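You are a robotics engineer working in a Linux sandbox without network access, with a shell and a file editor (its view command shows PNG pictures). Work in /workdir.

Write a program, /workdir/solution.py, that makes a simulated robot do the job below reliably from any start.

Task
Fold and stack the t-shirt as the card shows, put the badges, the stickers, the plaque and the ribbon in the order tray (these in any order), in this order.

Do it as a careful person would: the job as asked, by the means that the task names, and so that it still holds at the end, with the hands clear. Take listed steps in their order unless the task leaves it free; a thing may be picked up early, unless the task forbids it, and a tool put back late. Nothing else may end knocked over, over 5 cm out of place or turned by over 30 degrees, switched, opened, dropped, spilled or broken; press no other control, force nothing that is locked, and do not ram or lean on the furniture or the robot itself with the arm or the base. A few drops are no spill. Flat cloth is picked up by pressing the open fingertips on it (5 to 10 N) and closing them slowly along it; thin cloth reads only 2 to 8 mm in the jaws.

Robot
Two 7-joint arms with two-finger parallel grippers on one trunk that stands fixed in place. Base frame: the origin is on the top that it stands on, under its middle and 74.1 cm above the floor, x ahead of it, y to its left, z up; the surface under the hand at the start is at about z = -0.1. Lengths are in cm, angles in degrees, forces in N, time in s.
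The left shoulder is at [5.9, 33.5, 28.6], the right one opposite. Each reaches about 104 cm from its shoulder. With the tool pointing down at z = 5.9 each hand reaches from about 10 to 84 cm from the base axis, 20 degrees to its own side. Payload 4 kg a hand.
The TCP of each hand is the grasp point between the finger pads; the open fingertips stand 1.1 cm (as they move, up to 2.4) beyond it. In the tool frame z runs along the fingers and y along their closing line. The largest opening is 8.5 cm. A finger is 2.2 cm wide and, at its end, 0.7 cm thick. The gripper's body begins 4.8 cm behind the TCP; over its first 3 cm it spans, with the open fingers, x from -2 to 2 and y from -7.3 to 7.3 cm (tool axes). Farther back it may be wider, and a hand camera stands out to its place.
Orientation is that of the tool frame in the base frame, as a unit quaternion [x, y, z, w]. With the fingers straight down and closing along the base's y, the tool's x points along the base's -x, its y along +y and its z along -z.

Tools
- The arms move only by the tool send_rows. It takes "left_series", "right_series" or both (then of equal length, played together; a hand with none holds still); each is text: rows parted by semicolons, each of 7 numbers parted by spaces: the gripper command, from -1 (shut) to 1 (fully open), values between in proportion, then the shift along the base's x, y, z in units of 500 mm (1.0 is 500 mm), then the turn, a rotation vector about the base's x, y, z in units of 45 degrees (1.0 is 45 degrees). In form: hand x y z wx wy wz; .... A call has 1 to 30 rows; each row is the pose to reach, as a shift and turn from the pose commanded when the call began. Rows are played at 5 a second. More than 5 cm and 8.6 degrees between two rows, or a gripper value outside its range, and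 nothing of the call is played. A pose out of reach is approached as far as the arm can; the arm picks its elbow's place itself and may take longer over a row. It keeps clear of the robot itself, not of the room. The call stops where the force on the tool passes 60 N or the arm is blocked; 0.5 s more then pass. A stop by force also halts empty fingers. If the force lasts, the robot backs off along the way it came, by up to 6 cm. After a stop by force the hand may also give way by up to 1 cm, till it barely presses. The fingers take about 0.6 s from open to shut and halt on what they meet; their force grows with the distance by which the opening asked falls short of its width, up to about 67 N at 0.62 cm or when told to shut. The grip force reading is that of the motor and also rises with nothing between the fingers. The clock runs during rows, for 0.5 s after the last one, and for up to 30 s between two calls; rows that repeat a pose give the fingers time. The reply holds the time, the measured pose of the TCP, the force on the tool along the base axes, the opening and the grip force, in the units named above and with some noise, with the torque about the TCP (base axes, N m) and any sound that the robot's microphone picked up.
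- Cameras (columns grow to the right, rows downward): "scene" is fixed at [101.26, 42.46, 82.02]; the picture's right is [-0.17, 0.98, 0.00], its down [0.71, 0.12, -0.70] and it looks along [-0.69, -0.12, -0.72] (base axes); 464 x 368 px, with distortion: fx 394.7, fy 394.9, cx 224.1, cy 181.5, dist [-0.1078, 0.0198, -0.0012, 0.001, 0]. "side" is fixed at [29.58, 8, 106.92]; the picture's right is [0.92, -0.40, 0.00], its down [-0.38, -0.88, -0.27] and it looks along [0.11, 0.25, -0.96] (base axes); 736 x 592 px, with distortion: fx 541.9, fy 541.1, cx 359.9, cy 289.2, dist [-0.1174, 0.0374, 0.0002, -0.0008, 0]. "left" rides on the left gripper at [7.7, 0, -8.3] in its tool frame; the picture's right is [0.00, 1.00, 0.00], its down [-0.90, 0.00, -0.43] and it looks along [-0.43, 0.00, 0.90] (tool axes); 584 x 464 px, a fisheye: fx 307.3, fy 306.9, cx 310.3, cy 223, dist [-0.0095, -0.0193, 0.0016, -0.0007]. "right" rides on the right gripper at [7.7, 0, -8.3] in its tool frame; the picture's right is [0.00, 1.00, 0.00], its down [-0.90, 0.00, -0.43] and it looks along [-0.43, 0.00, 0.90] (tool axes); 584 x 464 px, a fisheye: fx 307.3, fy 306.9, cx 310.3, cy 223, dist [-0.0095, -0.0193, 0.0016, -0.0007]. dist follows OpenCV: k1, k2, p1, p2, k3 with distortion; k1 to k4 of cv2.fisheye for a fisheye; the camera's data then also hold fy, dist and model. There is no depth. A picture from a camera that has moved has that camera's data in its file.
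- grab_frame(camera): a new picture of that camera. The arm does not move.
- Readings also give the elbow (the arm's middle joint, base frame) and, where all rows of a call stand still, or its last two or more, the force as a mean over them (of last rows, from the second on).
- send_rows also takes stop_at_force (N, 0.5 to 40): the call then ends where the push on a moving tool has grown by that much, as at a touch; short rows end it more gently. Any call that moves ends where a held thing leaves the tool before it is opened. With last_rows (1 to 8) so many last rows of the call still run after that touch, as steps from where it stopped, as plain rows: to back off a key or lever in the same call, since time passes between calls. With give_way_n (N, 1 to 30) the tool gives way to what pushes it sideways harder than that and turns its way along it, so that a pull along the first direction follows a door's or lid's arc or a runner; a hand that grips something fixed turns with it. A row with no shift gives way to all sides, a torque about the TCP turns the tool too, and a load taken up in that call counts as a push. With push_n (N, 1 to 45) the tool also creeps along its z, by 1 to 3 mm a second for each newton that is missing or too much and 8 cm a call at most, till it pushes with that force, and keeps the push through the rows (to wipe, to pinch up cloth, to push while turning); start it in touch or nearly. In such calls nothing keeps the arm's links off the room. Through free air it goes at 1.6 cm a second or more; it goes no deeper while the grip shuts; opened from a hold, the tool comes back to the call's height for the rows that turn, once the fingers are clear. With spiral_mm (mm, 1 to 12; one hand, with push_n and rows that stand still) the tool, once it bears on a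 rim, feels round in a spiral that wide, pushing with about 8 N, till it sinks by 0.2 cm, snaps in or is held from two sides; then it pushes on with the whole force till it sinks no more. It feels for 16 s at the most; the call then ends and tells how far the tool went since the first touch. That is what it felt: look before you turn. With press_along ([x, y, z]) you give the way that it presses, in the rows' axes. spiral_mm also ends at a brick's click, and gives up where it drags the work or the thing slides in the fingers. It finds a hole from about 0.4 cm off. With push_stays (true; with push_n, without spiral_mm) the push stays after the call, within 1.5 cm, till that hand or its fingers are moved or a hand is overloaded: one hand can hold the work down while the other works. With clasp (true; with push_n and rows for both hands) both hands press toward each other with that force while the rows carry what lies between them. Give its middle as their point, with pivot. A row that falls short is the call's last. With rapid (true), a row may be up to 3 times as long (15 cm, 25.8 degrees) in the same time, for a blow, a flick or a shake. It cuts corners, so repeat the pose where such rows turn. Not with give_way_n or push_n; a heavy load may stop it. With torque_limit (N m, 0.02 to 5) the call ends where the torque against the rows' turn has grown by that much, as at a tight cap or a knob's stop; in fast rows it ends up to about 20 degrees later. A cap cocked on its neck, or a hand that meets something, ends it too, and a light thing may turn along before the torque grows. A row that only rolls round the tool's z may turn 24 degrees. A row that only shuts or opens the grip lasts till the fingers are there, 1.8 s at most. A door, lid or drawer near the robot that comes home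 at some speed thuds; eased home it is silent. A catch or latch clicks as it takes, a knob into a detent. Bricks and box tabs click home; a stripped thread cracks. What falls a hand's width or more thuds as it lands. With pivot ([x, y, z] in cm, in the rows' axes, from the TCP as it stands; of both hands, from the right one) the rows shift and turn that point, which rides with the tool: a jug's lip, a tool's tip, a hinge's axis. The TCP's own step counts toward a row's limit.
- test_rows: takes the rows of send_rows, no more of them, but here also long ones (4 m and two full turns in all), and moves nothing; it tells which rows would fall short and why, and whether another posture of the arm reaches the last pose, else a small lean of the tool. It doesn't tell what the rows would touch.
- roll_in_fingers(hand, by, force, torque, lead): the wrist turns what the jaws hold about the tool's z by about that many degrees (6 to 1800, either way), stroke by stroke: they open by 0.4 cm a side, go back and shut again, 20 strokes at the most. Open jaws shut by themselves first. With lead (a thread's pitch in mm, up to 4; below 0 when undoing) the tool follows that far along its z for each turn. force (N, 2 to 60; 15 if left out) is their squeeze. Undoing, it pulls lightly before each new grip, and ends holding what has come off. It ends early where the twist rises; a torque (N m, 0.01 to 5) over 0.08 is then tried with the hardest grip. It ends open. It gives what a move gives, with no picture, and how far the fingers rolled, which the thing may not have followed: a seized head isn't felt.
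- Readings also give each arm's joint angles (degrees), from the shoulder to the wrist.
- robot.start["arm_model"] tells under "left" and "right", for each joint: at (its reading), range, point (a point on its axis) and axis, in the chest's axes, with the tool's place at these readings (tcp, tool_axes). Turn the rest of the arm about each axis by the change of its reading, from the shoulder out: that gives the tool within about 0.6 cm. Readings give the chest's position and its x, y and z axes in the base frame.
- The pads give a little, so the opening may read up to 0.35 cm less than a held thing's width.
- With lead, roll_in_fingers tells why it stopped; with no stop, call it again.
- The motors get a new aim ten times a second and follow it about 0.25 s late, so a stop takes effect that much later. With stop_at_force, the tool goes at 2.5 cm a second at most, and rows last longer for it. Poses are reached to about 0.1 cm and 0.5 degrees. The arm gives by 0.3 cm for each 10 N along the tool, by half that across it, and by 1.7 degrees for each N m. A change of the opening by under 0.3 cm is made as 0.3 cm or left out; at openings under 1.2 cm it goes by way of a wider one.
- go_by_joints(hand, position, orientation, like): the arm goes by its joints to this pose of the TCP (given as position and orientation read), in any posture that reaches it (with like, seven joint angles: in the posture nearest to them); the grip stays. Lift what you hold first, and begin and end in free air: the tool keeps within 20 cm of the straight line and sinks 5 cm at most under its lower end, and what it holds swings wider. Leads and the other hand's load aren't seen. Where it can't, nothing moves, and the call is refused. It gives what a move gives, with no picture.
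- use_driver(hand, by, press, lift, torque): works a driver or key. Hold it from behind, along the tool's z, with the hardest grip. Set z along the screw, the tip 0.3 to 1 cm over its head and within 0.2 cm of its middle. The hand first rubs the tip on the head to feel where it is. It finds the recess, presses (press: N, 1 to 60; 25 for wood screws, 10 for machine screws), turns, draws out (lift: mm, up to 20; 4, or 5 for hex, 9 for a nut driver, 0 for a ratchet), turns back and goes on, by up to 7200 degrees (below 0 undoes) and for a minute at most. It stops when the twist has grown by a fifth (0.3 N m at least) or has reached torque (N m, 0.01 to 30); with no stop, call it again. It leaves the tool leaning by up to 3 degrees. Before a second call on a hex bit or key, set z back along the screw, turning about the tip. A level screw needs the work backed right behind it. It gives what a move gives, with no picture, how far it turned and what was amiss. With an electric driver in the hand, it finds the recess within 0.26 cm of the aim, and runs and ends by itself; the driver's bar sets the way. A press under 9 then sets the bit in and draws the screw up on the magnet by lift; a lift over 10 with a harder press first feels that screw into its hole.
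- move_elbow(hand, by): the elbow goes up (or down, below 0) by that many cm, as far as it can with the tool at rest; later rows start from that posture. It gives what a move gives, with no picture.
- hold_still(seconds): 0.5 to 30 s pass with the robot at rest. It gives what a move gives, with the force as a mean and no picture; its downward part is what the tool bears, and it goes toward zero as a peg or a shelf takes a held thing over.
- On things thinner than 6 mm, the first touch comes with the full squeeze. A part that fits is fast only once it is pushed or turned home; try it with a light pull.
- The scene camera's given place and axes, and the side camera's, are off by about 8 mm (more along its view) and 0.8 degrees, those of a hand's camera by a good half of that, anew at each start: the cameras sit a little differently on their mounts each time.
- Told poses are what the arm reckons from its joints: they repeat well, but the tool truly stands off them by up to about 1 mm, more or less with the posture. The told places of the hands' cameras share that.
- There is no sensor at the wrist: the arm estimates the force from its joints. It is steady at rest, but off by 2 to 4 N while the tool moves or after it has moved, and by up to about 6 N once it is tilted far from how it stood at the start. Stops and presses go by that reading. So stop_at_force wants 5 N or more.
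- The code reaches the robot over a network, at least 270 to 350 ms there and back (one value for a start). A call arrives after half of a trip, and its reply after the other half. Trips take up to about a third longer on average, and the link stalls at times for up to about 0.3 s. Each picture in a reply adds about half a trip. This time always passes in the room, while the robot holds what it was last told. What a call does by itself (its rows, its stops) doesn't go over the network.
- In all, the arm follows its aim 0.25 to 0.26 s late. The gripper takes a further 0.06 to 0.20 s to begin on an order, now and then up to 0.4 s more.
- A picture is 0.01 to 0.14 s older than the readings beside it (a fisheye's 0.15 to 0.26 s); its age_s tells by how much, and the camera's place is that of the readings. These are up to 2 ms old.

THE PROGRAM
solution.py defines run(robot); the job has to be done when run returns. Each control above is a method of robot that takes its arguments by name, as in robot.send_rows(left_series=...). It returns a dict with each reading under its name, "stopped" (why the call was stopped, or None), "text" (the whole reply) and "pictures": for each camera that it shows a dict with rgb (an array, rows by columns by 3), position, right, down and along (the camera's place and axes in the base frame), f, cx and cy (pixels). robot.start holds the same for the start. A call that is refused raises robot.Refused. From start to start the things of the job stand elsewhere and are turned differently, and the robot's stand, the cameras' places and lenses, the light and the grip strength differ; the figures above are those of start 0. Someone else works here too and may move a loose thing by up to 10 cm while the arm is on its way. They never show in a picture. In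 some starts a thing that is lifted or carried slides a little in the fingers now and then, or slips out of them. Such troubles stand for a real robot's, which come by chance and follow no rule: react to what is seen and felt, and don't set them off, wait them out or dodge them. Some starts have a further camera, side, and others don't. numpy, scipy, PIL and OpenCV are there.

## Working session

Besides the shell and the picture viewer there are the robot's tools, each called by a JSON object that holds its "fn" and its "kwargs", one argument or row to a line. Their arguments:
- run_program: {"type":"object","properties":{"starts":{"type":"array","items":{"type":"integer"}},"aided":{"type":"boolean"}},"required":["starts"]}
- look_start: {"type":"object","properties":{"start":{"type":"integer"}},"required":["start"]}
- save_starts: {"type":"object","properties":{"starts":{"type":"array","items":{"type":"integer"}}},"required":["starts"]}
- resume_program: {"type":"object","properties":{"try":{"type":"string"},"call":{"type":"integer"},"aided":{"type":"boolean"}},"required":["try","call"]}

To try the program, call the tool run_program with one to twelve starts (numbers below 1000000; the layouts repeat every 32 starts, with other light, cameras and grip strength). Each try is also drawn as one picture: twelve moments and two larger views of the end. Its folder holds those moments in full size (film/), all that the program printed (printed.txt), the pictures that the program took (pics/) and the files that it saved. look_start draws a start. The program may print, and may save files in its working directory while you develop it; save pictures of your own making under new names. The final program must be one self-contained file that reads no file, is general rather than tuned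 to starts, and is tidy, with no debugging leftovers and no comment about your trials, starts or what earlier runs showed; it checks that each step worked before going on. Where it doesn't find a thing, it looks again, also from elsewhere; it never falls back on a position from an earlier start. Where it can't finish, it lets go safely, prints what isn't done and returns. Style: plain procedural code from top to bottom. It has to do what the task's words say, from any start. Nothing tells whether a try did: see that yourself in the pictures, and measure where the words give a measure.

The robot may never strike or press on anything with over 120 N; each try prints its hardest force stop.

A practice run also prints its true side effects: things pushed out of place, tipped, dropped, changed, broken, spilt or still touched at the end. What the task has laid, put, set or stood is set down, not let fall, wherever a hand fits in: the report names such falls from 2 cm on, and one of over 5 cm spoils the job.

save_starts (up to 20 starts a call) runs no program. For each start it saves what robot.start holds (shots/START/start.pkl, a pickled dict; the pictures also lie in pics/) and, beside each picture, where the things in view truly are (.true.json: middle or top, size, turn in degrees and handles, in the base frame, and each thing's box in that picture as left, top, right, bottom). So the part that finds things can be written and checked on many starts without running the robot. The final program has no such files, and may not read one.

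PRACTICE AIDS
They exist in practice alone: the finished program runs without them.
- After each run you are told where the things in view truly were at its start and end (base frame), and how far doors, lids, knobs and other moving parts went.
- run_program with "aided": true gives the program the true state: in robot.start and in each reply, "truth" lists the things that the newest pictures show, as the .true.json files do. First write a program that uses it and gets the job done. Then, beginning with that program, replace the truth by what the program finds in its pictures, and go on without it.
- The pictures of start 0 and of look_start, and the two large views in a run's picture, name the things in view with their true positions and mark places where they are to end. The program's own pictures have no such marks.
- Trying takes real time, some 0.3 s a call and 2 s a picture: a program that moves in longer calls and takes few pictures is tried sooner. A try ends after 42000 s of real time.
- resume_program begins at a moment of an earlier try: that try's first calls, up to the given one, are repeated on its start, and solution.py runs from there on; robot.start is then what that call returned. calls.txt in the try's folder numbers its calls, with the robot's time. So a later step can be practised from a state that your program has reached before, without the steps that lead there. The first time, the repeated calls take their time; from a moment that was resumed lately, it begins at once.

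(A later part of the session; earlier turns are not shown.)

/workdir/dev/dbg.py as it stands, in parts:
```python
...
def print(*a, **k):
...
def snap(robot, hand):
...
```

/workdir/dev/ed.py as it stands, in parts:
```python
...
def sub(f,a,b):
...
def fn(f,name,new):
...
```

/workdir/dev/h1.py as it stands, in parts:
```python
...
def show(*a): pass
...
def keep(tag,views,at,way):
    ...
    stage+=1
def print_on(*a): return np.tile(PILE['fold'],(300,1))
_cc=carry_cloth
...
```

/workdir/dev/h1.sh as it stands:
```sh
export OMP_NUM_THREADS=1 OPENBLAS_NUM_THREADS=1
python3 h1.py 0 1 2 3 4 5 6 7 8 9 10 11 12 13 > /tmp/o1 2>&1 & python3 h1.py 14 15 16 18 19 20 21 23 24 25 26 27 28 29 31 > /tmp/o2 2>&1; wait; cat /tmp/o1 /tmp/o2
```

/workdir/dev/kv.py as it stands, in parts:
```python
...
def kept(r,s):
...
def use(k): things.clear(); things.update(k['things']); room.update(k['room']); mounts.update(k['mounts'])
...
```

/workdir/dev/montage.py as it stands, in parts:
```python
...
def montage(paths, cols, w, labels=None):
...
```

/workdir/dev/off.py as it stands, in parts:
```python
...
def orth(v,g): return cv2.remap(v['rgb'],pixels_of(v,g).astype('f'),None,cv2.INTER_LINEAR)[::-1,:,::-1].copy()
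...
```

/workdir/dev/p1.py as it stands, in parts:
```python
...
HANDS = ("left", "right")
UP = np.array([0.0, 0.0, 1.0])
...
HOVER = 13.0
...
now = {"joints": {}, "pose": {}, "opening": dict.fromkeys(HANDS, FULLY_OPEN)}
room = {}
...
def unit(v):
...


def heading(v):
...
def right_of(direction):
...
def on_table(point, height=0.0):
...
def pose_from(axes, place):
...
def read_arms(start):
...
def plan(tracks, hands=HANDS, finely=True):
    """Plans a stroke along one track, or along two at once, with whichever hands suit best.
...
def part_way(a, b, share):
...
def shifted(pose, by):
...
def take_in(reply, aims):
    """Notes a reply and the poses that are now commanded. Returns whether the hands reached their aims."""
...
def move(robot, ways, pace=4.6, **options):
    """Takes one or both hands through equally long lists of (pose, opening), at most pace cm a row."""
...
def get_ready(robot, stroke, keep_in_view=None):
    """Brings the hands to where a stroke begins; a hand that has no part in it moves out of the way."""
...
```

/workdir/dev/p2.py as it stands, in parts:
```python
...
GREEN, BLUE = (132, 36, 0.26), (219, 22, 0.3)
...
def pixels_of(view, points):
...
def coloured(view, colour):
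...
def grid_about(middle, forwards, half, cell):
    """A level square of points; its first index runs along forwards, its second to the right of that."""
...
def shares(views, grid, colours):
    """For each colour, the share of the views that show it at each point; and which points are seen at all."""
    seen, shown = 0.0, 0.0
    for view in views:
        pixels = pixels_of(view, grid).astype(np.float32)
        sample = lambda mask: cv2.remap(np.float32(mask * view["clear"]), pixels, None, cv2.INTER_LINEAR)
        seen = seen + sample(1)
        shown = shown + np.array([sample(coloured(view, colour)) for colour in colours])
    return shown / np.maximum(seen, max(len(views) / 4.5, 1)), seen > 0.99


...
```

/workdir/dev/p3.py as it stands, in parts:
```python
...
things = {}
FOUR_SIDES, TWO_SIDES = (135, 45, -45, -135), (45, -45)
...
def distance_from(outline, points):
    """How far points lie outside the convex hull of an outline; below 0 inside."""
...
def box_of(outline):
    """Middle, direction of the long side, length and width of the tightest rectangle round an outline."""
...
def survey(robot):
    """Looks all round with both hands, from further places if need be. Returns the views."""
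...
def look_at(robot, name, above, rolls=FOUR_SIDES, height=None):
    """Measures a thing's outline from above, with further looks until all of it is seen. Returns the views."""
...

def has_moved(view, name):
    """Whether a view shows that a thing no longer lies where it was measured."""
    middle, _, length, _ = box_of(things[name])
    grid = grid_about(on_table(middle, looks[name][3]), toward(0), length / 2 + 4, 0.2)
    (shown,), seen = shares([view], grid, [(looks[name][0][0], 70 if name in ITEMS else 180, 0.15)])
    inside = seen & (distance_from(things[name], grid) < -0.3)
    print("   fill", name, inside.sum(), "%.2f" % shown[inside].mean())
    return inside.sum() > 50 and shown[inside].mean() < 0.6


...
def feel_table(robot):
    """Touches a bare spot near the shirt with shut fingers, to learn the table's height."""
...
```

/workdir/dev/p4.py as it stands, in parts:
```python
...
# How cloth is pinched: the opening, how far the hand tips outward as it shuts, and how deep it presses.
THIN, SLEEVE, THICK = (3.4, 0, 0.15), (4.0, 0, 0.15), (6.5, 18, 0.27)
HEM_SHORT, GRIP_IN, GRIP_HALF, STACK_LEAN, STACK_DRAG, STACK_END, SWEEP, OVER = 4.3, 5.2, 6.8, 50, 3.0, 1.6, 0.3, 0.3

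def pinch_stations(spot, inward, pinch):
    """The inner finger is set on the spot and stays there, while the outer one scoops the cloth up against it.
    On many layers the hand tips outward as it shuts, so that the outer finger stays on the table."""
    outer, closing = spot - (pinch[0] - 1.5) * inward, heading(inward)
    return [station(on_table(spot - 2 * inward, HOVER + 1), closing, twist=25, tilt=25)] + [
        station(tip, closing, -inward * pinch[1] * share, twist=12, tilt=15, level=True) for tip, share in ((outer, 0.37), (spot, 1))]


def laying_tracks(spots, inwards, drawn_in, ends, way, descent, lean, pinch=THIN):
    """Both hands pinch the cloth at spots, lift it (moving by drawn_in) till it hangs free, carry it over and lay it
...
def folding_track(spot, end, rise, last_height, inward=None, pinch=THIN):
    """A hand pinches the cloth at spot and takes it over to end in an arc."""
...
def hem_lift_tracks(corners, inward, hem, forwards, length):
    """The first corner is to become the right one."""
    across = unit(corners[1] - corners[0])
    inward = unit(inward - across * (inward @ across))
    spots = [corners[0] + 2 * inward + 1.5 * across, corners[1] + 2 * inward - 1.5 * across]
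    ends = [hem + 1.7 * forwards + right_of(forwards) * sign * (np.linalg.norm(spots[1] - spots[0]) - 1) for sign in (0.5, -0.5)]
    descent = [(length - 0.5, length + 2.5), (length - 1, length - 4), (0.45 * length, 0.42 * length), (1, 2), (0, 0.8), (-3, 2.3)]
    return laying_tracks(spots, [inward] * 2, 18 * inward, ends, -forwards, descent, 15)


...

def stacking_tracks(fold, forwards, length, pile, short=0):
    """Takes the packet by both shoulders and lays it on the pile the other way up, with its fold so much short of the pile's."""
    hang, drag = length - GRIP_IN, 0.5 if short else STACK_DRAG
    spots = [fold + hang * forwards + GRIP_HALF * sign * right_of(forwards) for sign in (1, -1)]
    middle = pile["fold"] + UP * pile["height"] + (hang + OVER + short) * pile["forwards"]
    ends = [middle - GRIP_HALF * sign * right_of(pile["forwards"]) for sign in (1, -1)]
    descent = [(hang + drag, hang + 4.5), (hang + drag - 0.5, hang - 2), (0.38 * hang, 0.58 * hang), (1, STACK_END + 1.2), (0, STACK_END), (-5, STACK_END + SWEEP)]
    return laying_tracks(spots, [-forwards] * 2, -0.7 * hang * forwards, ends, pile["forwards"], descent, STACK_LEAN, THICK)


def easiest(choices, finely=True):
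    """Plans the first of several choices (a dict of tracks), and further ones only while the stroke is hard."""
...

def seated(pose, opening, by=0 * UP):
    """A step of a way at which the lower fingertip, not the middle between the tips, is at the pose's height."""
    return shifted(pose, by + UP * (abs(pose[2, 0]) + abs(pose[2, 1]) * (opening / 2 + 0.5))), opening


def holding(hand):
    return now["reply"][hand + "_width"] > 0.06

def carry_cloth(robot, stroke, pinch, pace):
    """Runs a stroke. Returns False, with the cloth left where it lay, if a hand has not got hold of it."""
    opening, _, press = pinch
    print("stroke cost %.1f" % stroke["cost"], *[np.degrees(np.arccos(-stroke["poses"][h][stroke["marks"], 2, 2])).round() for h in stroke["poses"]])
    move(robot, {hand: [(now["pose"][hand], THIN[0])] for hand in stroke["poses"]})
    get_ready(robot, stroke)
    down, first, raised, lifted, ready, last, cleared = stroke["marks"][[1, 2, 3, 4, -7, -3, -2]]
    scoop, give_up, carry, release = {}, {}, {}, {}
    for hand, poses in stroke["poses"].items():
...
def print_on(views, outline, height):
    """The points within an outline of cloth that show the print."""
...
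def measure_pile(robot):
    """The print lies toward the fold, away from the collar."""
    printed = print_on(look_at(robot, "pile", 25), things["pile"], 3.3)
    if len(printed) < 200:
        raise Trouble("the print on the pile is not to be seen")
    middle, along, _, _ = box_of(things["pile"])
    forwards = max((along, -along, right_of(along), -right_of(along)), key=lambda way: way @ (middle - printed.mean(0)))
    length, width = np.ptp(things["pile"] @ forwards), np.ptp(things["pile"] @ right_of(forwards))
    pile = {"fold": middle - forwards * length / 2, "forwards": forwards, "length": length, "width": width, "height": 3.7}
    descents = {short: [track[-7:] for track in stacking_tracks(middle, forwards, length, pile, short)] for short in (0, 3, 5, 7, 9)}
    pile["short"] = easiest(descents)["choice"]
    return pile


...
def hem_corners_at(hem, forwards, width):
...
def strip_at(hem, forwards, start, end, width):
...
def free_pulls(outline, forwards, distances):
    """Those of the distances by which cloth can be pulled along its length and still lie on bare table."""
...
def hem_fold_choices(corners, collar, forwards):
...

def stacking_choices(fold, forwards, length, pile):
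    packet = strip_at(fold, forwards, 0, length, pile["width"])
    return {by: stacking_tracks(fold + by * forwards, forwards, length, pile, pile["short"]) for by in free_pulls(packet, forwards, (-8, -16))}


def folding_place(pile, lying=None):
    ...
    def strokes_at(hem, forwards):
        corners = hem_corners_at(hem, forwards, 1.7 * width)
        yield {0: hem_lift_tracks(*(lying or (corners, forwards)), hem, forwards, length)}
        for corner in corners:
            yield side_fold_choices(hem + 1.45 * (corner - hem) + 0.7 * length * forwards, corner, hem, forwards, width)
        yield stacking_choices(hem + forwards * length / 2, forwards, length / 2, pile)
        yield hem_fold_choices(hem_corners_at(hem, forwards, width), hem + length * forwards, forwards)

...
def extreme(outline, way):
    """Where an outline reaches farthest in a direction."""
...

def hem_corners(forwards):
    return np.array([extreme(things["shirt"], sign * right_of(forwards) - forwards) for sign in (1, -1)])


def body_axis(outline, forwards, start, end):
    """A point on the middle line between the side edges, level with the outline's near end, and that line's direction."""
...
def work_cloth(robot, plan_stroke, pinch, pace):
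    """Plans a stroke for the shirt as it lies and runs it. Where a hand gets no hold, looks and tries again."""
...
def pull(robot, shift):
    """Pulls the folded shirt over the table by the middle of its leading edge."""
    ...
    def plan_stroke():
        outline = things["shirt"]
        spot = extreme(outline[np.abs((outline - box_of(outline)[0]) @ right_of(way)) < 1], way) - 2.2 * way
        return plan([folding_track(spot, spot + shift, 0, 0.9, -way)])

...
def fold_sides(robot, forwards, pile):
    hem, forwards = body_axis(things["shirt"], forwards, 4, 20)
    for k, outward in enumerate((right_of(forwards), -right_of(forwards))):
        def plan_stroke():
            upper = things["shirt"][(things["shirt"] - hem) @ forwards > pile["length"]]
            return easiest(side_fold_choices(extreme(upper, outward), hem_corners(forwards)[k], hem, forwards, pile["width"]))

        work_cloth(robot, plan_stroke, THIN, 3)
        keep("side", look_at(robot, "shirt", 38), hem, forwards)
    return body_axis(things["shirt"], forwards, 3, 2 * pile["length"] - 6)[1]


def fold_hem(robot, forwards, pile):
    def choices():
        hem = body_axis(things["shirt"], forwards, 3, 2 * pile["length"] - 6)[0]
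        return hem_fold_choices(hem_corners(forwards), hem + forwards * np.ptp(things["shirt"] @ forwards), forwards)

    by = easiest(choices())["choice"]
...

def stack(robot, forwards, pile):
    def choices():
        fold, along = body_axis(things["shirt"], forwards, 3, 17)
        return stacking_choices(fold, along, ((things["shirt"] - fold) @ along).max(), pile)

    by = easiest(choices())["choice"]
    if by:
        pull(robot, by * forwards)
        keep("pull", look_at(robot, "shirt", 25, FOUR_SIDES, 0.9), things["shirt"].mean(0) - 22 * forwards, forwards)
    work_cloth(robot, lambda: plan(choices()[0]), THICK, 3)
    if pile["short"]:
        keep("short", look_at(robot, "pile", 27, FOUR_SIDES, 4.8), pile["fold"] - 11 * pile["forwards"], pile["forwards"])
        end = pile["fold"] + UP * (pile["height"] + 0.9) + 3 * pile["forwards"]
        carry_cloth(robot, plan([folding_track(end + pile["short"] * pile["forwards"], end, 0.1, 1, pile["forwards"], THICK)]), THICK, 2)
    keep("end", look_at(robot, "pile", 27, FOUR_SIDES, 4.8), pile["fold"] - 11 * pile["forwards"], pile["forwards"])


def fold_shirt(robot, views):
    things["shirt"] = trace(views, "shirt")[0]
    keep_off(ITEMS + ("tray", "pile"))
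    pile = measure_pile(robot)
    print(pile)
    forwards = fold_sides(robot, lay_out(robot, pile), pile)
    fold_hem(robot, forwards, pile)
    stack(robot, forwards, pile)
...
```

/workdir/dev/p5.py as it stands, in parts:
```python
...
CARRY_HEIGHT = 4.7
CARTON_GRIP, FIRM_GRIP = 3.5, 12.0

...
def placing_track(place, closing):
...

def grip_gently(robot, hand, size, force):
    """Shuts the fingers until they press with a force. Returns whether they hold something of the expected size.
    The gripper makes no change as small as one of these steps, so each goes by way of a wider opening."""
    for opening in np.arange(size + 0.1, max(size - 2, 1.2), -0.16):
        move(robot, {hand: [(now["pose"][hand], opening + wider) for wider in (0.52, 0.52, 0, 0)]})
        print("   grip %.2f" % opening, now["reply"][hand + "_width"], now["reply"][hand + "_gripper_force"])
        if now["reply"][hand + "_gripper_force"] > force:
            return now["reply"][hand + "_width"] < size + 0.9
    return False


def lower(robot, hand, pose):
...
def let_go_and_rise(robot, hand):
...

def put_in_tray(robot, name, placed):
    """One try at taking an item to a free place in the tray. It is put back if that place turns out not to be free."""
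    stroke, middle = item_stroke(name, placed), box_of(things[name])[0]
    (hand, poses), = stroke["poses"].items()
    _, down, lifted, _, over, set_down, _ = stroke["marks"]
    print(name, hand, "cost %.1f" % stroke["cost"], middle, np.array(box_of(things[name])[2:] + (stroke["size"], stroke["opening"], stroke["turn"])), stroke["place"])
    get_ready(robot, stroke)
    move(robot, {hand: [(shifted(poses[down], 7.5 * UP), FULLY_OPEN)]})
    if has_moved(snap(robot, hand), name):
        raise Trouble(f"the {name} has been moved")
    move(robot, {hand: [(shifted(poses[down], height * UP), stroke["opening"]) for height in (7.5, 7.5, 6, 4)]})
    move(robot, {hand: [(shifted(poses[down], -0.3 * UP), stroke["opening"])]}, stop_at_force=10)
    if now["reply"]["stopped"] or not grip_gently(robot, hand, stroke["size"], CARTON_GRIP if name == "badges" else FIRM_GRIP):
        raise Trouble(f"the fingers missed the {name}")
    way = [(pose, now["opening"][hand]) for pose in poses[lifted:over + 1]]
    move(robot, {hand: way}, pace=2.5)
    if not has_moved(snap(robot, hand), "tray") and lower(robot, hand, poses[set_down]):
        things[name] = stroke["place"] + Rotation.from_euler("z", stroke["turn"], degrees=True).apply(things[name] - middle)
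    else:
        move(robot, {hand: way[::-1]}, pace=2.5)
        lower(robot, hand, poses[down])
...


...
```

```bash
cd /workdir/dev && cat > e18.py <<'E'
def run2(robot):
    read_arms(robot.start); take_in(robot.start, {})
    views = survey(robot); feel_table(robot); name = 'badges'
    bz = lambda: [t['centre'][2] for t in snap(robot, hand)['truth'] if t['name'] == name][0] - room['table']
    for turn, mode in ((90, 'hold'), (0, 'crush'), (90, 'crush')):
        look_at(robot, name, HOVER + 3)
        middle, lengthwise, length, width = box_of(things[name]); size = width if turn else length
        stroke = plan([placing_track(middle, heading(lengthwise) + turn)[::-1]]); (hand, poses), = stroke['poses'].items(); P = poses[stroke['marks'][1]]
        get_ready(robot, stroke); move(robot, {hand: [(shifted(P, h * UP), min(size + 1, 8.5)) for h in (7, 7, 4, -.3)]}); P = now['pose'][hand]
        out = []
        for o in np.arange(size - .1, size - 1.4, -.06):
            try:
                move(robot, {hand: [(P, o + w) for w in (.52, .52, 0, 0)]}); f = now['reply'][hand + '_gripper_force']; out.append('%.2f %s %s' % (o, now['reply'][hand + '_width'], f))
                if mode == 'hold' and f > .3:
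                    move(robot, {hand: [(shifted(P, UP), o), (shifted(P, UP + [2, 0, 0]), o), (shifted(P, UP), o)]}); z = bz(); out.append('Z%.1f f%s' % (z, now['reply'][hand + '_gripper_force']))
                    move(robot, {hand: [(P, o)]})
                    if z > 2.1 and f > 2: break
                if f > 30: break
            except Trouble as e: out.append('LEFT')
        print(mode, turn, '; '.join(out)); let_go_and_rise(robot, hand)
E
bash mk.sh p1.py p2.py p3.py p4.py p5.py dbg.py e18.py
```

```text
(no output)
```

{"fn": "run_program", "kwargs": {
  "starts": [1,5,15,27,12],
  "aided": true
}}

```text
start 1: the program ran to its end; ended at 230 s after 115 calls; force stops 0; side effects: badge box broken; picture: runs/024_start1/film.png
truly, at the start (base frame, cm): green t-shirt middle [29.1, -14.9, 3.2], its own corners (two of the hem, then the upper outer ends) [[26.0, -22.2, 0.1], [28.5, -15.4, 0.1], [40.1, -14.8, 0.1], [19.8, -16.5, 0.1]], the middle of its top edge [34.8, -8.4, 0.5], 21% lying open; badges middle [42.7, -36.7, 1.5], turned 37.0 degrees; order tray top [61.4, -33.7, 0.4], turned -43.0 degrees; stickers middle [48.5, -40.5, 1.7], turned -39.0 degrees; plaque middle [52.6, -46.8, 1.1], turned 67.0 degrees; ribbon middle [59.6, -53.2, 1.3], turned -172.0 degrees; folded green t-shirt middle [33.5, -53.8, 3.0]; folded green t-shirt middle [33.3, -53.0, 1.0]; order tray middle [61.4, -33.7, 1.5], turned -43.0 degrees
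truly, at the end (base frame, cm): green t-shirt middle [29.1, -14.9, 3.2], its own corners (two of the hem, then the upper outer ends) [[26.0, -22.2, 0.1], [28.5, -15.4, 0.1], [40.1, -14.8, 0.1], [19.8, -16.5, 0.1]], the middle of its top edge [34.8, -8.4, 0.5], 21% lying open; badges middle [42.8, -36.4, 1.5], turned 37.0 degrees; order tray top [61.4, -33.7, 0.4], turned -43.0 degrees; stickers middle [48.5, -40.5, 1.7], turned -39.0 degrees; plaque middle [52.6, -46.8, 1.1], turned 67.0 degrees; ribbon middle [59.6, -53.2, 1.3], turned -172.0 degrees; folded green t-shirt middle [33.5, -53.8, 3.0]; folded green t-shirt middle [33.3, -53.0, 1.0]; order tray middle [61.4, -33.7, 1.5], turned -43.0 degrees

start 5: the program ran to its end; ended at 232 s after 113 calls; force stops 0; side effects: badge box broken; picture: runs/024_start5/film.png
truly, at the start (base frame, cm): green t-shirt middle [29.4, -12.2, 2.9], its own corners (two of the hem, then the upper outer ends) [[23.9, -18.0, -0.1], [28.6, -12.4, -0.1], [39.7, -16.0, -0.1], [20.1, -10.4, -0.1]], the middle of its top edge [37.0, -8.1, 0.3], 20% lying open; badges middle [41.5, -31.2, 1.2], turned 153.0 degrees; order tray top [64.1, -31.4, 0.1], turned -44.0 degrees; stickers middle [45.6, -38.9, 1.4], turned -37.0 degrees; plaque middle [51.0, -44.6, 0.7], turned 4.0 degrees; ribbon middle [48.8, -56.7, 1.0], turned -144.0 degrees; folded green t-shirt middle [31.0, -50.7, 2.7]; folded green t-shirt middle [31.0, -49.9, 0.7]; order tray middle [64.1, -31.4, 1.2], turned -44.0 degrees
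truly, at the end (base frame, cm): green t-shirt middle [29.4, -12.2, 2.9], its own corners (two of the hem, then the upper outer ends) [[23.9, -18.0, -0.1], [28.6, -12.4, -0.1], [39.7, -16.0, -0.1], [20.1, -10.4, -0.1]], the middle of its top edge [37.0, -8.1, 0.3], 20% lying open; badges middle [41.6, -31.2, 1.2], turned 153.0 degrees; order tray top [64.1, -31.4, 0.1], turned -44.0 degrees; stickers middle [45.6, -38.9, 1.4], turned -37.0 degrees; plaque middle [51.0, -44.6, 0.7], turned 4.0 degrees; ribbon middle [48.8, -56.7, 1.0], turned -144.0 degrees; folded green t-shirt middle [31.0, -50.7, 2.7]; folded green t-shirt middle [31.0, -49.9, 0.7]; order tray middle [64.1, -31.4, 1.2], turned -44.0 degrees

start 15: the program ran to its end; ended at 217 s after 113 calls; force stops 0; side effects: badge box broken; picture: runs/024_start15/film.png
truly, at the start (base frame, cm): green t-shirt middle [22.8, -12.8, 3.0], its own corners (two of the hem, then the upper outer ends) [[16.4, -17.4, -0.1], [22.1, -12.8, -0.1], [32.3, -18.5, -0.1], [14.1, -9.2, -0.1]], the middle of its top edge [31.1, -10.2, 0.3], 21% lying open; badges middle [46.9, -30.6, 1.2], turned -122.0 degrees; order tray top [63.1, -22.7, 0.2], turned -37.0 degrees; stickers middle [53.5, -35.5, 1.5], turned -55.0 degrees; plaque middle [60.0, -40.5, 0.8], turned 75.0 degrees; ribbon middle [62.9, -50.3, 1.1], turned 75.0 degrees; folded green t-shirt middle [43.0, -52.7, 2.8]; folded green t-shirt middle [42.9, -51.9, 0.8]; order tray middle [63.1, -22.7, 1.3], turned -37.0 degrees
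truly, at the end (base frame, cm): green t-shirt middle [22.8, -12.8, 3.0], its own corners (two of the hem, then the upper outer ends) [[16.4, -17.4, -0.1], [22.1, -12.8, -0.1], [32.3, -18.5, -0.1], [14.1, -9.2, -0.1]], the middle of its top edge [31.1, -10.2, 0.3], 21% lying open; badges middle [47.0, -30.5, 1.2], turned -124.0 degrees; order tray top [63.1, -22.7, 0.2], turned -37.0 degrees; stickers middle [53.5, -35.5, 1.5], turned -55.0 degrees; plaque middle [60.0, -40.5, 0.8], turned 75.0 degrees; ribbon middle [62.9, -50.3, 1.1], turned 75.0 degrees; order tray middle [63.1, -22.7, 1.3], turned -37.0 degrees; folded green t-shirt middle [43.0, -52.7, 2.8]; folded green t-shirt middle [42.9, -51.9, 0.8]

start 27: the program ran to its end; ended at 210 s after 111 calls; force stops 0; side effects: badge box broken; picture: runs/024_start27/film.png
truly, at the start (base frame, cm): green t-shirt middle [24.2, -7.6, 2.5], its own corners (two of the hem, then the upper outer ends) [[21.9, -15.2, -0.5], [23.6, -8.2, -0.5], [35.2, -6.4, -0.6], [15.1, -10.2, -0.6]], the middle of its top edge [29.2, -0.5, -0.2], 20% lying open; badges middle [37.6, -33.1, 0.6], turned 47.0 degrees; order tray top [56.3, -29.2, -0.3], turned -46.0 degrees; stickers middle [44.7, -37.9, 1.0], turned -27.0 degrees; plaque middle [50.5, -44.1, 0.4], turned 44.0 degrees; ribbon middle [57.4, -49.4, 0.6], turned 28.0 degrees; folded green t-shirt middle [34.5, -53.5, 2.3]; folded green t-shirt middle [34.3, -52.7, 0.3]; order tray middle [56.3, -29.2, 0.9], turned -46.0 degrees
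truly, at the end (base frame, cm): green t-shirt middle [24.2, -7.6, 2.5], its own corners (two of the hem, then the upper outer ends) [[21.9, -15.2, -0.5], [23.6, -8.2, -0.5], [35.2, -6.4, -0.6], [15.1, -10.2, -0.6]], the middle of its top edge [29.2, -0.5, -0.2], 20% lying open; badges middle [37.8, -33.1, 0.6], turned 46.0 degrees; order tray top [56.3, -29.2, -0.3], turned -46.0 degrees; stickers middle [44.7, -37.9, 1.0], turned -27.0 degrees; plaque middle [50.5, -44.1, 0.4], turned 44.0 degrees; ribbon middle [57.4, -49.4, 0.6], turned 28.0 degrees; folded green t-shirt middle [34.5, -53.5, 2.3]; order tray middle [56.3, -29.2, 0.9], turned -46.0 degrees; folded green t-shirt middle [34.3, -52.7, 0.3]

start 12: the program ran to its end; ended at 215 s after 109 calls; force stops 0; side effects: badge box broken; picture: runs/024_start12/film.png
truly, at the start (base frame, cm): green t-shirt middle [22.8, -1.8, 3.1], its own corners (two of the hem, then the upper outer ends) [[19.9, -9.1, 0.0], [22.2, -2.2, 0.0], [33.8, -1.5, 0.0], [13.5, -3.5, 0.0]], the middle of its top edge [28.4, 4.9, 0.4], 21% lying open; badges middle [38.5, -28.8, 1.3], turned 27.0 degrees; order tray top [62.2, -22.7, 0.3], turned -27.0 degrees; stickers middle [45.2, -32.1, 1.4], turned -40.0 degrees; plaque middle [49.6, -40.9, 0.8], turned 48.0 degrees; ribbon middle [54.4, -46.5, 1.2], turned -69.0 degrees; folded green t-shirt middle [34.2, -50.9, 2.9]; folded green t-shirt middle [34.1, -50.1, 0.9]; order tray middle [62.2, -22.7, 1.3], turned -27.0 degrees
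truly, at the end (base frame, cm): green t-shirt middle [22.8, -1.8, 3.1], its own corners (two of the hem, then the upper outer ends) [[19.9, -9.1, 0.0], [22.2, -2.2, 0.0], [33.8, -1.5, 0.0], [13.5, -3.5, 0.0]], the middle of its top edge [28.4, 4.9, 0.4], 21% lying open; badges middle [38.7, -28.9, 1.3], turned 27.0 degrees; order tray top [62.2, -22.7, 0.3], turned -27.0 degrees; stickers middle [45.2, -32.1, 1.4], turned -40.0 degrees; plaque middle [49.6, -40.9, 0.8], turned 48.0 degrees; ribbon middle [54.4, -46.5, 1.2], turned -69.0 degrees; folded green t-shirt middle [34.2, -50.9, 2.9]; folded green t-shirt middle [34.1, -50.1, 0.9]; order tray middle [62.2, -22.7, 1.3], turned -27.0 degrees
```

```bash
cd /workdir/runs; for s in 1 5 15 27 12; do echo == $s; tail -n +2 024_start$s/log.txt | cut -c1-420; done
```

```text
== 1
hold 90 4.64 4.65 0.1; 4.58 4.65 0.0; 4.52 4.53 0.3; 4.46 4.53 0.1; 4.40 4.4 0.1; 4.34 4.31 0.1; 4.28 4.31 0.4; Z1.5 f0.0; 4.22 4.25 2.5; Z2.5 f3.0
crush 0 6.90 6.91 0.1; 6.84 6.85 0.5; 6.78 6.85 0.1; 6.72 6.73 0.0; 6.66 6.73 0.1; 6.60 6.63 0.0; 6.54 6.6 3.0; 6.48 6.57 5.3; 6.42 6.57 7.4; 6.36 6.51 15.6; LEFT; 6.24 6.32 0.1; 6.18 6.2 0.1; 6.12 6.11 0.1; 6.06 6.11 0.1; 6.00 6.01 0.1; 5.94 6.01 0.0; 5.88 5.95 2.0; 5.82 5.92 6.0; LEFT; 5.70 5.67 0.0; 5.64 5.67 0.2
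crush 90 4.66 4.65 0.0; 4.60 4.65 0.2; 4.54 4.53 0.0; 4.48 4.43 0.0; 4.42 4.43 0.1; 4.36 4.37 0.0; 4.30 4.28 0.1; 4.24 4.28 0.0; 4.18 4.25 4.9; 4.12 4.25 6.8; LEFT; 4.00 4.03 0.1; 3.94 3.91 0.0; 3.88 3.91 0.1; 3.82 3.81 0.1; 3.76 3.81 0.7; 3.70 3.72 1.0; 3.64 3.72 4.7; LEFT; 3.52 3.53 0.2; 3.46 3.44 0.2; 3.40 3.44 0.0
== 5
hold 90 4.33 4.32 0.1; 4.27 4.32 0.1; 4.21 4.2 0.2; 4.15 4.12 0.0; 4.09 4.12 0.1; 4.03 4.0 0.1; 3.97 4.0 0.0; 3.91 3.92 0.1; 3.85 3.88 2.1; Z2.6 f2.0
crush 0 6.38 6.44 0.0; 6.32 6.32 0.1; 6.26 6.32 0.0; 6.20 6.24 0.1; 6.14 6.12 0.1; 6.08 6.12 0.0; 6.02 6.04 0.7; 5.96 6.04 0.7; 5.90 6.0 2.0; 5.84 5.96 4.1; LEFT; 5.72 5.76 0.1; 5.66 5.68 0.1; 5.60 5.56 0.0; 5.54 5.6 0.0; 5.48 5.48 0.1; 5.42 5.48 0.0; 5.36 5.4 0.1; 5.30 5.32 2.1; 5.24 5.32 1.0; LEFT; 5.12 5.2 3.6
crush 90 4.28 4.32 0.1; 4.22 4.24 0.2; 4.16 4.12 0.0; 4.10 4.12 0.0; 4.04 4.04 0.0; 3.98 4.04 0.0; 3.92 3.92 0.1; 3.86 3.88 2.2; 3.80 3.88 1.2; 3.74 3.84 3.8; 3.68 3.84 5.9; 3.62 3.76 7.7; 3.56 3.76 7.5; 3.50 3.72 8.2; 3.44 3.64 9.7; 3.38 3.6 9.9; 3.32 3.52 10.0; 3.26 3.48 10.9; 3.20 3.48 10.1; 3.14 3.36 11.2; 3.08 3.32 12.2; 3.02 3.28 12.2
== 15
hold 90 4.40 4.4 0.1; 4.34 4.31 0.2; 4.28 4.31 0.1; 4.22 4.25 0.5; Z1.4 f0.9; 4.16 4.25 0.0; 4.10 4.15 2.2; Z2.5 f2.1
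crush 0 6.64 6.63 0.3; 6.58 6.63 0.1; 6.52 6.51 0.2; 6.46 6.51 0.0; 6.40 6.48 1.9; 6.34 6.45 5.3; 6.28 6.45 7.4; 6.22 6.39 9.1; 6.16 6.32 12.3; 6.10 6.29 12.8; LEFT; 5.98 6.01 0.0; 5.92 6.01 0.3; 5.86 5.92 0.1; 5.80 5.8 0.0; 5.74 5.8 0.1; 5.68 5.74 0.1; 5.62 5.61 0.1; 5.56 5.61 0.0; 5.50 5.52 1.9; 5.44 5.49 4.8; 5.38 5.49 6.5
crush 90 4.37 4.37 0.1; 4.31 4.28 0.3; 4.25 4.28 0.1; 4.19 4.19 0.6; 4.13 4.19 0.3; 4.07 4.15 4.4; 4.01 4.15 6.4; LEFT; 3.89 3.91 0.8; 3.83 3.88 3.8; 3.77 3.88 5.8; LEFT; 3.65 3.6 0.1; 3.59 3.63 0.1; 3.53 3.53 0.1; 3.47 3.44 0.3; 3.41 3.44 0.0; 3.35 3.35 0.7; 3.29 3.29 0.6; 3.23 3.25 0.1; 3.17 3.19 2.3; 3.11 3.16 5.3
== 27
hold 90 4.21 4.25 0.1; 4.15 4.11 0.1; 4.09 4.11 0.0; 4.03 4.05 0.2; 3.97 4.05 0.0; 3.91 4.01 2.3; Z2.3 f2.4
crush 0 6.31 6.32 0.1; 6.25 6.26 0.0; 6.19 6.26 0.1; 6.13 6.15 0.8; 6.07 6.09 2.3; 6.01 6.09 3.7; 5.95 6.05 4.9; 5.89 6.05 5.0; 5.83 5.98 7.5; 5.77 5.98 9.9; 5.71 5.95 10.0; 5.65 5.88 11.0; 5.59 5.88 10.7; 5.53 5.81 12.0; 5.47 5.81 11.1; 5.41 5.71 11.3; 5.35 5.64 12.1; 5.29 5.58 12.7; 5.23 5.51 13.2; 5.17 5.47 14.2; 5.11 5.44 13.2; 5.05 5.37 14.1
crush 90 4.21 4.22 0.0; 4.15 4.22 0.1; 4.09 4.08 0.1; 4.03 4.08 0.0; 3.97 4.01 0.1; 3.91 3.91 1.7; 3.85 3.91 3.6; 3.79 3.91 4.5; 3.73 3.91 5.4; 3.67 3.88 8.6; 3.61 3.88 9.2; 3.55 3.77 10.3; 3.49 3.77 10.2; 3.43 3.67 11.5; 3.37 3.67 11.3; 3.31 3.6 13.5; 3.25 3.54 13.6; 3.19 3.47 13.8; 3.13 3.43 14.5; 3.07 3.4 14.9; 3.01 3.26 16.5; 2.95 3.26 15.6
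== 12
hold 90 4.33 4.32 0.1; 4.27 4.25 0.1; 4.21 4.25 0.3; 4.15 4.22 1.2; Z2.4 f0.7; 4.09 4.15 5.1; Z2.4 f4.7
crush 0 6.61 6.63 0.2; 6.55 6.53 0.0; 6.49 6.53 0.2; 6.43 6.49 2.1; 6.37 6.43 5.4; 6.31 6.39 6.6; 6.25 6.39 7.6; LEFT; 6.13 6.29 9.2; 6.07 6.26 16.0; 6.01 6.29 12.2; 5.95 6.26 15.2; 5.89 6.19 21.4; 5.83 6.15 23.1; 5.77 6.12 24.2; 5.71 6.09 25.3; 5.65 5.95 25.9; 5.59 5.95 26.5; 5.53 5.88 28.8; 5.47 5.81 28.6; 5.41 5.75 23.6; 5.35 5.71 31.9
crush 90 4.28 4.32 0.1; 4.22 4.22 0.0; 4.16 4.22 0.1; 4.10 4.15 2.7; 4.04 4.15 5.4; 3.98 4.11 7.1; 3.92 4.11 12.9; 3.86 4.11 16.5; 3.80 4.08 16.9; 3.74 4.05 21.5; 3.68 4.01 22.1; 3.62 3.91 23.7; 3.56 3.91 24.1; 3.50 3.81 27.1; 3.44 3.81 25.9; 3.38 3.77 28.9; 3.32 3.71 31.5
```

```bash
cd /workdir/dev && cat > t40.py <<'E'
exec(open('kv.py').read())
r=sys.argv[1]; ims=[];L=[]
for s in sys.argv[2:]:
  for k in [k for k in kept(r,s) if k['tag']=='packet1']:
    use(k); tips=np.array([k['pose'][h][:3,3] for h in HANDS]); w=right_of(unit((tips[0]-tips[1])*[1,1,0])); m=tips.mean(0)
    w*=np.sign(w@(m-things['shirt'].mean(0))); g=grid_about(on_table(m,1),w,14,.14); A=[]
    for v in k['views']:
        px=pixels_of(v,g).astype('f'); gr=cv2.remap(np.uint8(coloured(v,GREEN)),px,None,0); al=(g-m)@w
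        a=[(gr*(al>t)*(distance_from(things['shirt'],g)<1)).sum()*.0196 for t in (2.5,3.5)]
        im=orth(v,g); im[[82,100]]=255; ims.append(im[20:140]); L.append(s+' %.0f %.0f'%tuple(a))
cv2.imwrite('a.png',montage(ims,8,220,L))
E
python3 t40.py 023 12 26 18 25 0 1 8 14 28 9 20 11
```

```text
(no output)
```

View /workdir/dev/a.png

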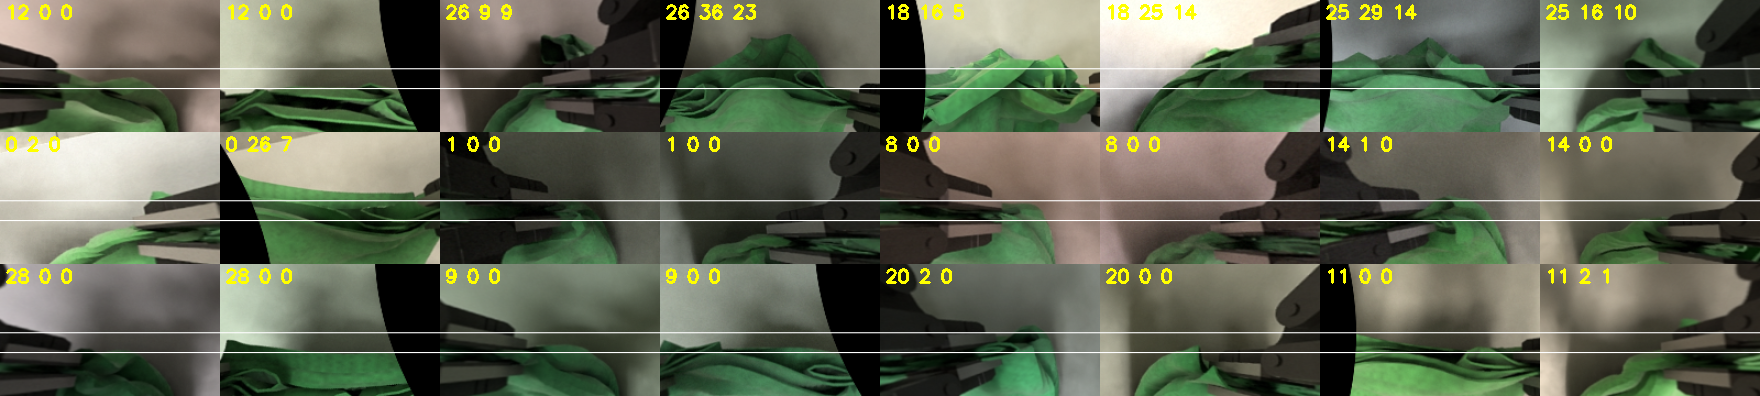

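```bash
cd /workdir/dev && cp p4.py p4_023.py && cat > x.py <<'E'
from ed import *
sub('p4.py','''THIN, SLEEVE, THICK = (3.4, 0, 0.15), (4.0, 0, 0.15), (6.5, 18, 0.27)
HEM_SHORT, GRIP_IN, GRIP_HALF, STACK_LEAN, STACK_DRAG, STACK_END, SWEEP, OVER = 4.3, 5.2, 6.8, 50, 3.0, 1.6, 0.3, 0.3''',
'''THIN, SLEEVE, THICK = (3.4, 0, 0.13), (4.0, 0, 0.13), (7.5, 18, 0.25)
HEM_SHORT, GRIP_DEEP, GRIP_HALF, STACK_LEAN, STACK_DRAG, STACK_END, SWEEP, OVER = 4.9, 4.3, 6.6, 50, 3.0, 1.6, 0.3, 0.0''')
sub('p4.py','twist=12, tilt=15, level=True)','twist=12, tilt=8 if pinch is THICK else 15, level=True)\n       ')
sub('p4.py','''    across = unit(corners[1] - corners[0])
    inward = unit(inward''','''    across = unit(corners[1] - corners[0])
    inward = unit(inward''')
fn('p4.py','stacking_tracks','''
def stacking_tracks(fold, forwards, to_shoulders, pile, short=0):
    """Takes the packet by both shoulders and lays it on the pile the other way up, with its fold so much short of the pile's."""
    hang, drag = to_shoulders - GRIP_DEEP, 0.5 if short else STACK_DRAG
    spots = [fold + hang * forwards + GRIP_HALF * sign * right_of(forwards) for sign in (1, -1)]
    middle = pile["fold"] + UP * pile["height"] + (hang + OVER + short) * pile["forwards"]
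    ends = [middle - GRIP_HALF * sign * right_of(pile["forwards"]) for sign in (1, -1)]
    descent = [(hang + drag, hang + 4.5), (hang + drag - 0.5, hang - 2), (0.38 * hang, 0.58 * hang), (1, STACK_END + 1.2), (0, STACK_END), (-6.5, STACK_END + SWEEP)]
    return laying_tracks(spots, [-forwards] * 2, -0.7 * hang * forwards, ends, pile["forwards"], descent, STACK_LEAN, THICK)
''')
fn('p4.py','seated','''
def seated(pose, opening, by=0 * UP):
    """A step of a way at which the lower fingertip is at the pose's height. Fingers draw back as they open."""
    lowest = abs(pose[2, 0]) + abs(pose[2, 1]) * (opening / 2 + 0.5) - 0.024 * max(opening - 1.3, 0) ** 2
    return shifted(pose, by + UP * lowest), opening
''')
fn('p4.py','carry_cloth','''
def layers_left_behind(robot, outward):
    """Whether both hands, having raised an edge of the shirt and drawn it inward, see some of it still lying there."""
    middle = np.mean([now["pose"][hand][:3, 3] for hand in HANDS], 0)
    grid = grid_about(on_table(middle, 1), outward, 14, 0.2)
    beyond = ((grid - middle) @ outward > 3.3) & (distance_from(things["shirt"], grid) < 1)
    return all(shares([dict(snap(robot, hand), clear=np.ones(1))], grid, [GREEN])[0][0][beyond].sum() > 60 for hand in HANDS)


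def carry_cloth(robot, stroke, pinch, pace):
    """Runs a stroke. Returns False, with the cloth put back where it lay, if the hands have not got hold of all its layers."""
    opening, _, press = pinch
    print("stroke cost %.1f" % stroke["cost"], *[np.degrees(np.arccos(-stroke["poses"][h][stroke["marks"], 2, 2])).round() for h in stroke["poses"]])
    move(robot, {hand: [(now["pose"][hand], THIN[0])] for hand in stroke["poses"]})
    get_ready(robot, stroke)
    down, first, raised, last, cleared = stroke["marks"][[1, 2, 3, -3, -2]]
    scoop, lift, give_up, carry, release = {}, {}, {}, {}, {}
    for hand, poses in stroke["poses"].items():
        outward = unit(poses[down, :3, 3] - poses[first, :3, 3])
        sideways = poses[first, :3, 1] * np.sign(poses[first, :3, 1] @ outward) * [1, 1, 0]
        closing = [(opening, 5), (opening, 1.3), (opening, -0.05)] + [(width, -press) for width in np.linspace(opening, 1.3, round(0.85 * opening))]
        scoop[hand] = [seated(part_way(poses[first], pose_from(poses[down, :3, :3], poses[first, :3, 3]), np.interp(width, [1.3, opening], [0, 1])),
                              width, UP * height + sideways * width / 2)
                       for width, height in closing + [(0, 0.05 - press), (0, -0.05), (0, 0), (0, 1.2)]]
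        lift[hand] = [seated(pose, 0) for pose in poses[first + 1:raised + 1]]
        give_up[hand] = [seated(poses[first], width, outward * along + UP * up) for width, along, up in ((0, 0, 1.2), (2, 0.1, 1.2), (2, 1, 1.3), (2, 3, 2.7))]
        give_up[hand] += [(poses[0], 2)]
        carry[hand] = [seated(pose, 0) for pose in poses[raised + 1:last + 1]]
        away = unit((poses[cleared] - poses[last])[:3, 3] * [1, 1, 0])
        release[hand] = [seated(poses[last], 2, away * along + UP * up) for along, up in ((0.1, 0), (0.5, 0), (1, 0.1))]
        release[hand] += [seated(poses[cleared], 2), (poses[-1], 2)]
    move(robot, scoop)
    show("pinched")
    if all(map(holding, scoop)):
        move(robot, lift, pace)
        if pinch is THICK and len(scoop) == 2: show("packet1")
        if all(map(holding, scoop)) and not (pinch is THICK and len(scoop) == 2 and layers_left_behind(robot, outward)):
            move(robot, carry, pace)
            show("carried")
            move(robot, release, [4, 4, 4, 1.5, 4.5])
            return True
        move(robot, {hand: way[::-1] for hand, way in lift.items()}, pace)
    show("GIVE UP")
    move(robot, give_up, [pace, 4, 4, 1.5, 4.5])
    return False
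''')
sub('p2.py','seen = seen + sample(1)','seen = seen + sample(np.ones(view["hsv"].shape[:2]))')
sub('p4.py','clear=np.ones(1)','clear=1')
fn('p4.py','stacking_choices','''
def stacking_choices(fold, forwards, to_shoulders, pile):
    packet = strip_at(fold, forwards, 0, to_shoulders, pile["width"])
    return {by: stacking_tracks(fold + by * forwards, forwards, to_shoulders, pile, pile["short"]) for by in free_pulls(packet, forwards, (-8, -16))}
''')
sub('p4.py','forwards, length / 2, pile)\n        yield hem','forwards, length / 2 - 1, pile)\n        yield hem')
sub('p4.py','stacking_tracks(middle, forwards, length, pile, short)','stacking_tracks(middle, forwards, length - 1, pile, short)')
sub('p4.py','''def hem_corners(forwards):''','''def edge_point(through, way):
    """Where a line through a point leaves the shirt."""
    offsets = things["shirt"] - through
    aside = np.abs(offsets @ right_of(way))
    return on_table(through + way * (offsets[aside < aside.min() + 0.5] @ way).max())


def hem_corners(forwards):''')
sub('p4.py','''        outline = things["shirt"]
        spot = extreme(outline[np.abs((outline - box_of(outline)[0]) @ right_of(way)) < 1], way) - 2.2 * way
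''','''        spot = edge_point(box_of(things["shirt"])[0], way) - 2.2 * way
''')
sub('p4.py','''    hem, forwards = body_axis(things["shirt"], forwards, 4, 20)
    for k''','''    hem, forwards = body_axis(things["shirt"], forwards, 4, 20)
    collar = np.array([extreme(things["shirt"], forwards + slope * right_of(forwards)) for slope in (0.2, -0.2)])
    print("collar", (collar - hem) @ right_of(forwards), (collar - hem) @ forwards)
    if 7 < np.linalg.norm(collar[0] - collar[1]) < 13:
        forwards = unit(collar.mean(0) - hem)
    for k''')
sub('p4.py','''        hem = body_axis(things["shirt"], forwards, 3, 2 * pile["length"] - 6)[0]
        return hem_fold_choices(hem_corners(forwards), hem + forwards * np.ptp(things["shirt"] @ forwards), forwards)
''','''        hem = edge_point(body_axis(things["shirt"], forwards, 5, 2 * pile["length"] - 6)[0], -forwards)
        corners = []
        for outward in (right_of(forwards), -right_of(forwards)):
            side = edge_point(hem + 3.5 * forwards, outward)
            corners.append(side - forwards * np.clip((side - edge_point(side - 2.5 * outward, -forwards)) @ forwards, 2, 3.8))
        return hem_fold_choices(np.array(corners), hem + forwards * ((things["shirt"] - hem) @ forwards).max(), forwards)
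''')
fn('p4.py','stack','''
def stack(robot, forwards, pile):
    def choices():
        fold, along = body_axis(things["shirt"], forwards, 3, 17)
        to_shoulders = min((edge_point(point, along) - fold) @ along for point in hem_corners_at(fold, along, 2 * GRIP_HALF + 2))
        print("packet", fold, heading(along), np.array([to_shoulders, np.ptp(things["shirt"] @ along), np.ptp(things["shirt"] @ right_of(along))]))
        return stacking_choices(fold, along, max(to_shoulders, np.ptp(things["shirt"] @ along) - 3), pile)

    by = easiest(choices())["choice"]
    if by:
        pull(robot, by * forwards)
        keep("pull", look_at(robot, "shirt", 25, FOUR_SIDES, 0.9), things["shirt"].mean(0) - 22 * forwards, forwards)
    work_cloth(robot, lambda: plan(choices()[0]), THICK, 3)
    forwards = pile["forwards"]
    for _ in range(3):
        keep("end", look_at(robot, "pile", 27, FOUR_SIDES, 4.8), pile["fold"] - 11 * forwards, forwards)
        along = (things["pile"] - pile["fold"]) @ forwards
        overhang = along.min() + along.max() - pile["length"]
        print("overhang %.1f %.1f" % (along.min(), overhang))
        if overhang < 1.4:
            return
        end = pile["fold"] + UP * (pile["height"] + 1) + 3.5 * forwards
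        carry_cloth(robot, plan([folding_track(end + 1.15 * overhang * forwards, end, 0.1, 1, forwards, THICK)]), THICK, 2)
''')
# items
sub('p5.py','CARTON_GRIP, FIRM_GRIP = 3.5, 12.0','CARTON_GRIP, FIRM_GRIP = 1.6, 5.0')
fn('p5.py','grip_gently','''
def grip_gently(robot, hand, size, force):
    """Shuts the fingers until they press with a force. Returns whether they hold something of the expected size.
    The gripper makes no change as small as one of these steps, so each goes by way of a wider opening."""
    for opening in np.arange(size, max(size - 2, 1.2), -force / 32):
        move(robot, {hand: [(now["pose"][hand], opening + wider) for wider in (0.52, 0.52, 0, 0)]})
        print("   grip %.2f" % opening, now["reply"][hand + "_width"], now["reply"][hand + "_gripper_force"])
        if now["reply"][hand + "_gripper_force"] > force and robot.hold_still(seconds=0.5)[hand + "_gripper_force"] > 0.7 * force:
            return now["reply"][hand + "_width"] < size + 0.9
    return False
''')
sub('p3.py','def has_moved(view, name):','def has_moved(view, name, least_share):')
sub('p3.py','shown[inside].mean() < 0.6','shown[inside].mean() < least_share')
sub('p5.py','def put_in_tray(robot, name, placed):','def put_in_tray(robot, name, placed, least_share):')
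sub('p5.py','has_moved(snap(robot, hand), name)','has_moved(snap(robot, hand), name, least_share)')
sub('p5.py','has_moved(snap(robot, hand), "tray")','has_moved(snap(robot, hand), "tray", least_share)')
sub('p5.py','''            put_in_tray(robot, name, placed)''','''            tried.append(name)
            put_in_tray(robot, name, placed, 0.6 / tried.count(name))  # glare can hide much of a thing that has not moved''')
sub('p5.py','''        look_at(robot, name, HOVER + 3)
    for _ in''','''        look_at(robot, name, HOVER + 3)
    tried = []
    for _ in''')
sub('h1.py',"def print_on(*a)","def layers_left_behind(*a): return False\ndef print_on(*a)")
E
python3 x.py; grep -n "tilt=8" -A2 p4.py; bash h1.sh | cut -c1-200
```

```text
15:        station(tip, closing, -inward * pinch[1] * share, twist=12, tilt=8 if pinch is THICK else 15, level=True)
16-        for tip, share in ((outer, 0.37), (spot, 1))]
17-
== 0 4.1 | 0.9 | 1.1 | 1.8 | 6.8 | 1.0 | 275.1
== 1 0.1 | 1.1 | 6.7 | 4.9 | 4.2 | 0.0 | PULL 2.9 | 266.1
== 2 3.5 | 1.0 | 1.4 | 6.1 | 1.2 | 1.4 | 254.7
== 3 0.7 | 4.3 | 5.8 | 1.7 | 11.5 | 0.0 | PULL 2.5 | 330.4
== 4 0.4 | 5.4 | 4.0 | 1.5 | 14.4 | 0.0 | PULL 2.2 | 315.1
== 5 0.7 | 1.0 | 1.7 | 9.9 | 3.0 | 1.0 | 277.0
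== 6 0.1 | 1.1 | 3.2 | 5.3 | 0.9 | 6.3 | 272.7
== 7 1.3 | 1.4 | 6.2 | 2.1 | 11.8 | 0.0 | PULL 2.0 | 320.3
== 8 4.5 w0.81 l row 5/12 ball 14 tip [ 27.1 -27.1   9.7] obs [ 35.7 -29.5  17.2   2.7] q[71. 49. -0. 67.  2. 58. 42.]
0.9 | 0.0 | 2.7 | 8.1 w1.11 l row 6/16 ball 15 tip [12.7  3.4  2.1] obs [12.1 -1.5 11.1  2.8] q[  50.   32.  -17.  133.  -11.   17. -113.]
0.0 | PULL 6.7 | 298.2
== 9 7.7 | 3.7 | 1.7 | 1.7 | 16.8 | 0.0 | PULL 2.4 | 293.9
== 10 0.1 | 0.3 | 0.0 | 1.3 | 1.5 | 0.0 | PULL 3.1 | 280.2
== 11 0.2 | 1.0 | 1.8 | 0.2 | 1.0 | 6.0 | 247.3
== 12 0.8 | 0.8 | 2.7 | 1.3 | 37.7 TROUBLE 4 the arms cannot reach there
== 13 4.5 | 8.0 w0.80 r row 4/11 ball 12 tip [ 32.1 -28.6  -0.5] obs [ 35.  -29.6   2.1   0.9] q[  8.  33.  -1. 138.  -2.  11. 147.]
1.8 | 1.5 | 8.8 | 0.0 | PULL 2.0 | 307.7
== 14 3.5 | 1.1 | 7.4 | 1.5 | 4.2 | 0.0 | PULL 2.7 | 266.6
== 15 0.1 | 1.1 | 2.8 | 0.0 | 1.4 | 0.0 | PULL 1.6 | 294.7
== 16 3.6 | 1.2 | 5.8 | 0.2 | 0.9 | 2.0 | 239.9
== 18 1.0 | 0.4 | 0.1 | 3.5 | 0.2 | 0.0 | PULL 13.8 | 302.7
== 19 0.6 | 0.4 | 6.6 | 0.1 | 0.9 | 3.8 | 245.1
== 20 3.4 | 0.4 | 2.2 | 0.6 | 2.9 | 2.0 | 276.0
== 21 0.6 | 0.8 | 4.6 | 0.1 | 0.8 | 0.0 | PULL 3.5 | 281.3
== 23 1.6 | 1.1 | 4.7 | 0.1 | 2.4 | 0.0 | PULL 8.2 | 283.3
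== 24 0.2 | 0.3 | 8.2 | 0.4 | 1.3 | 2.3 | 244.1
== 25 0.4 | 1.3 | 0.1 | 0.0 | 2.8 | 0.0 | PULL 6.7 | 303.4
== 26 1.5 | 0.4 | 1.2 | 0.0 | 0.0 | PULL 2.6 | 0.0 | PULL 1.9 | 315.3
== 27 0.3 | 1.1 | 4.6 | 12.4 | 3.8 | 0.0 | PULL 1.4 | 284.2
== 28 2.1 | 4.5 | 7.3 | 2.1 | 12.1 | 0.0 | PULL 2.5 | 321.3
== 29 0.1 | 0.4 | 1.8 | 0.3 | 1.9 | 1.5 | 258.4
== 31 0.1 | 1.1 | 4.2 | 2.0 | 1.5 | 0.0 | PULL 2.1 | 295.4
```

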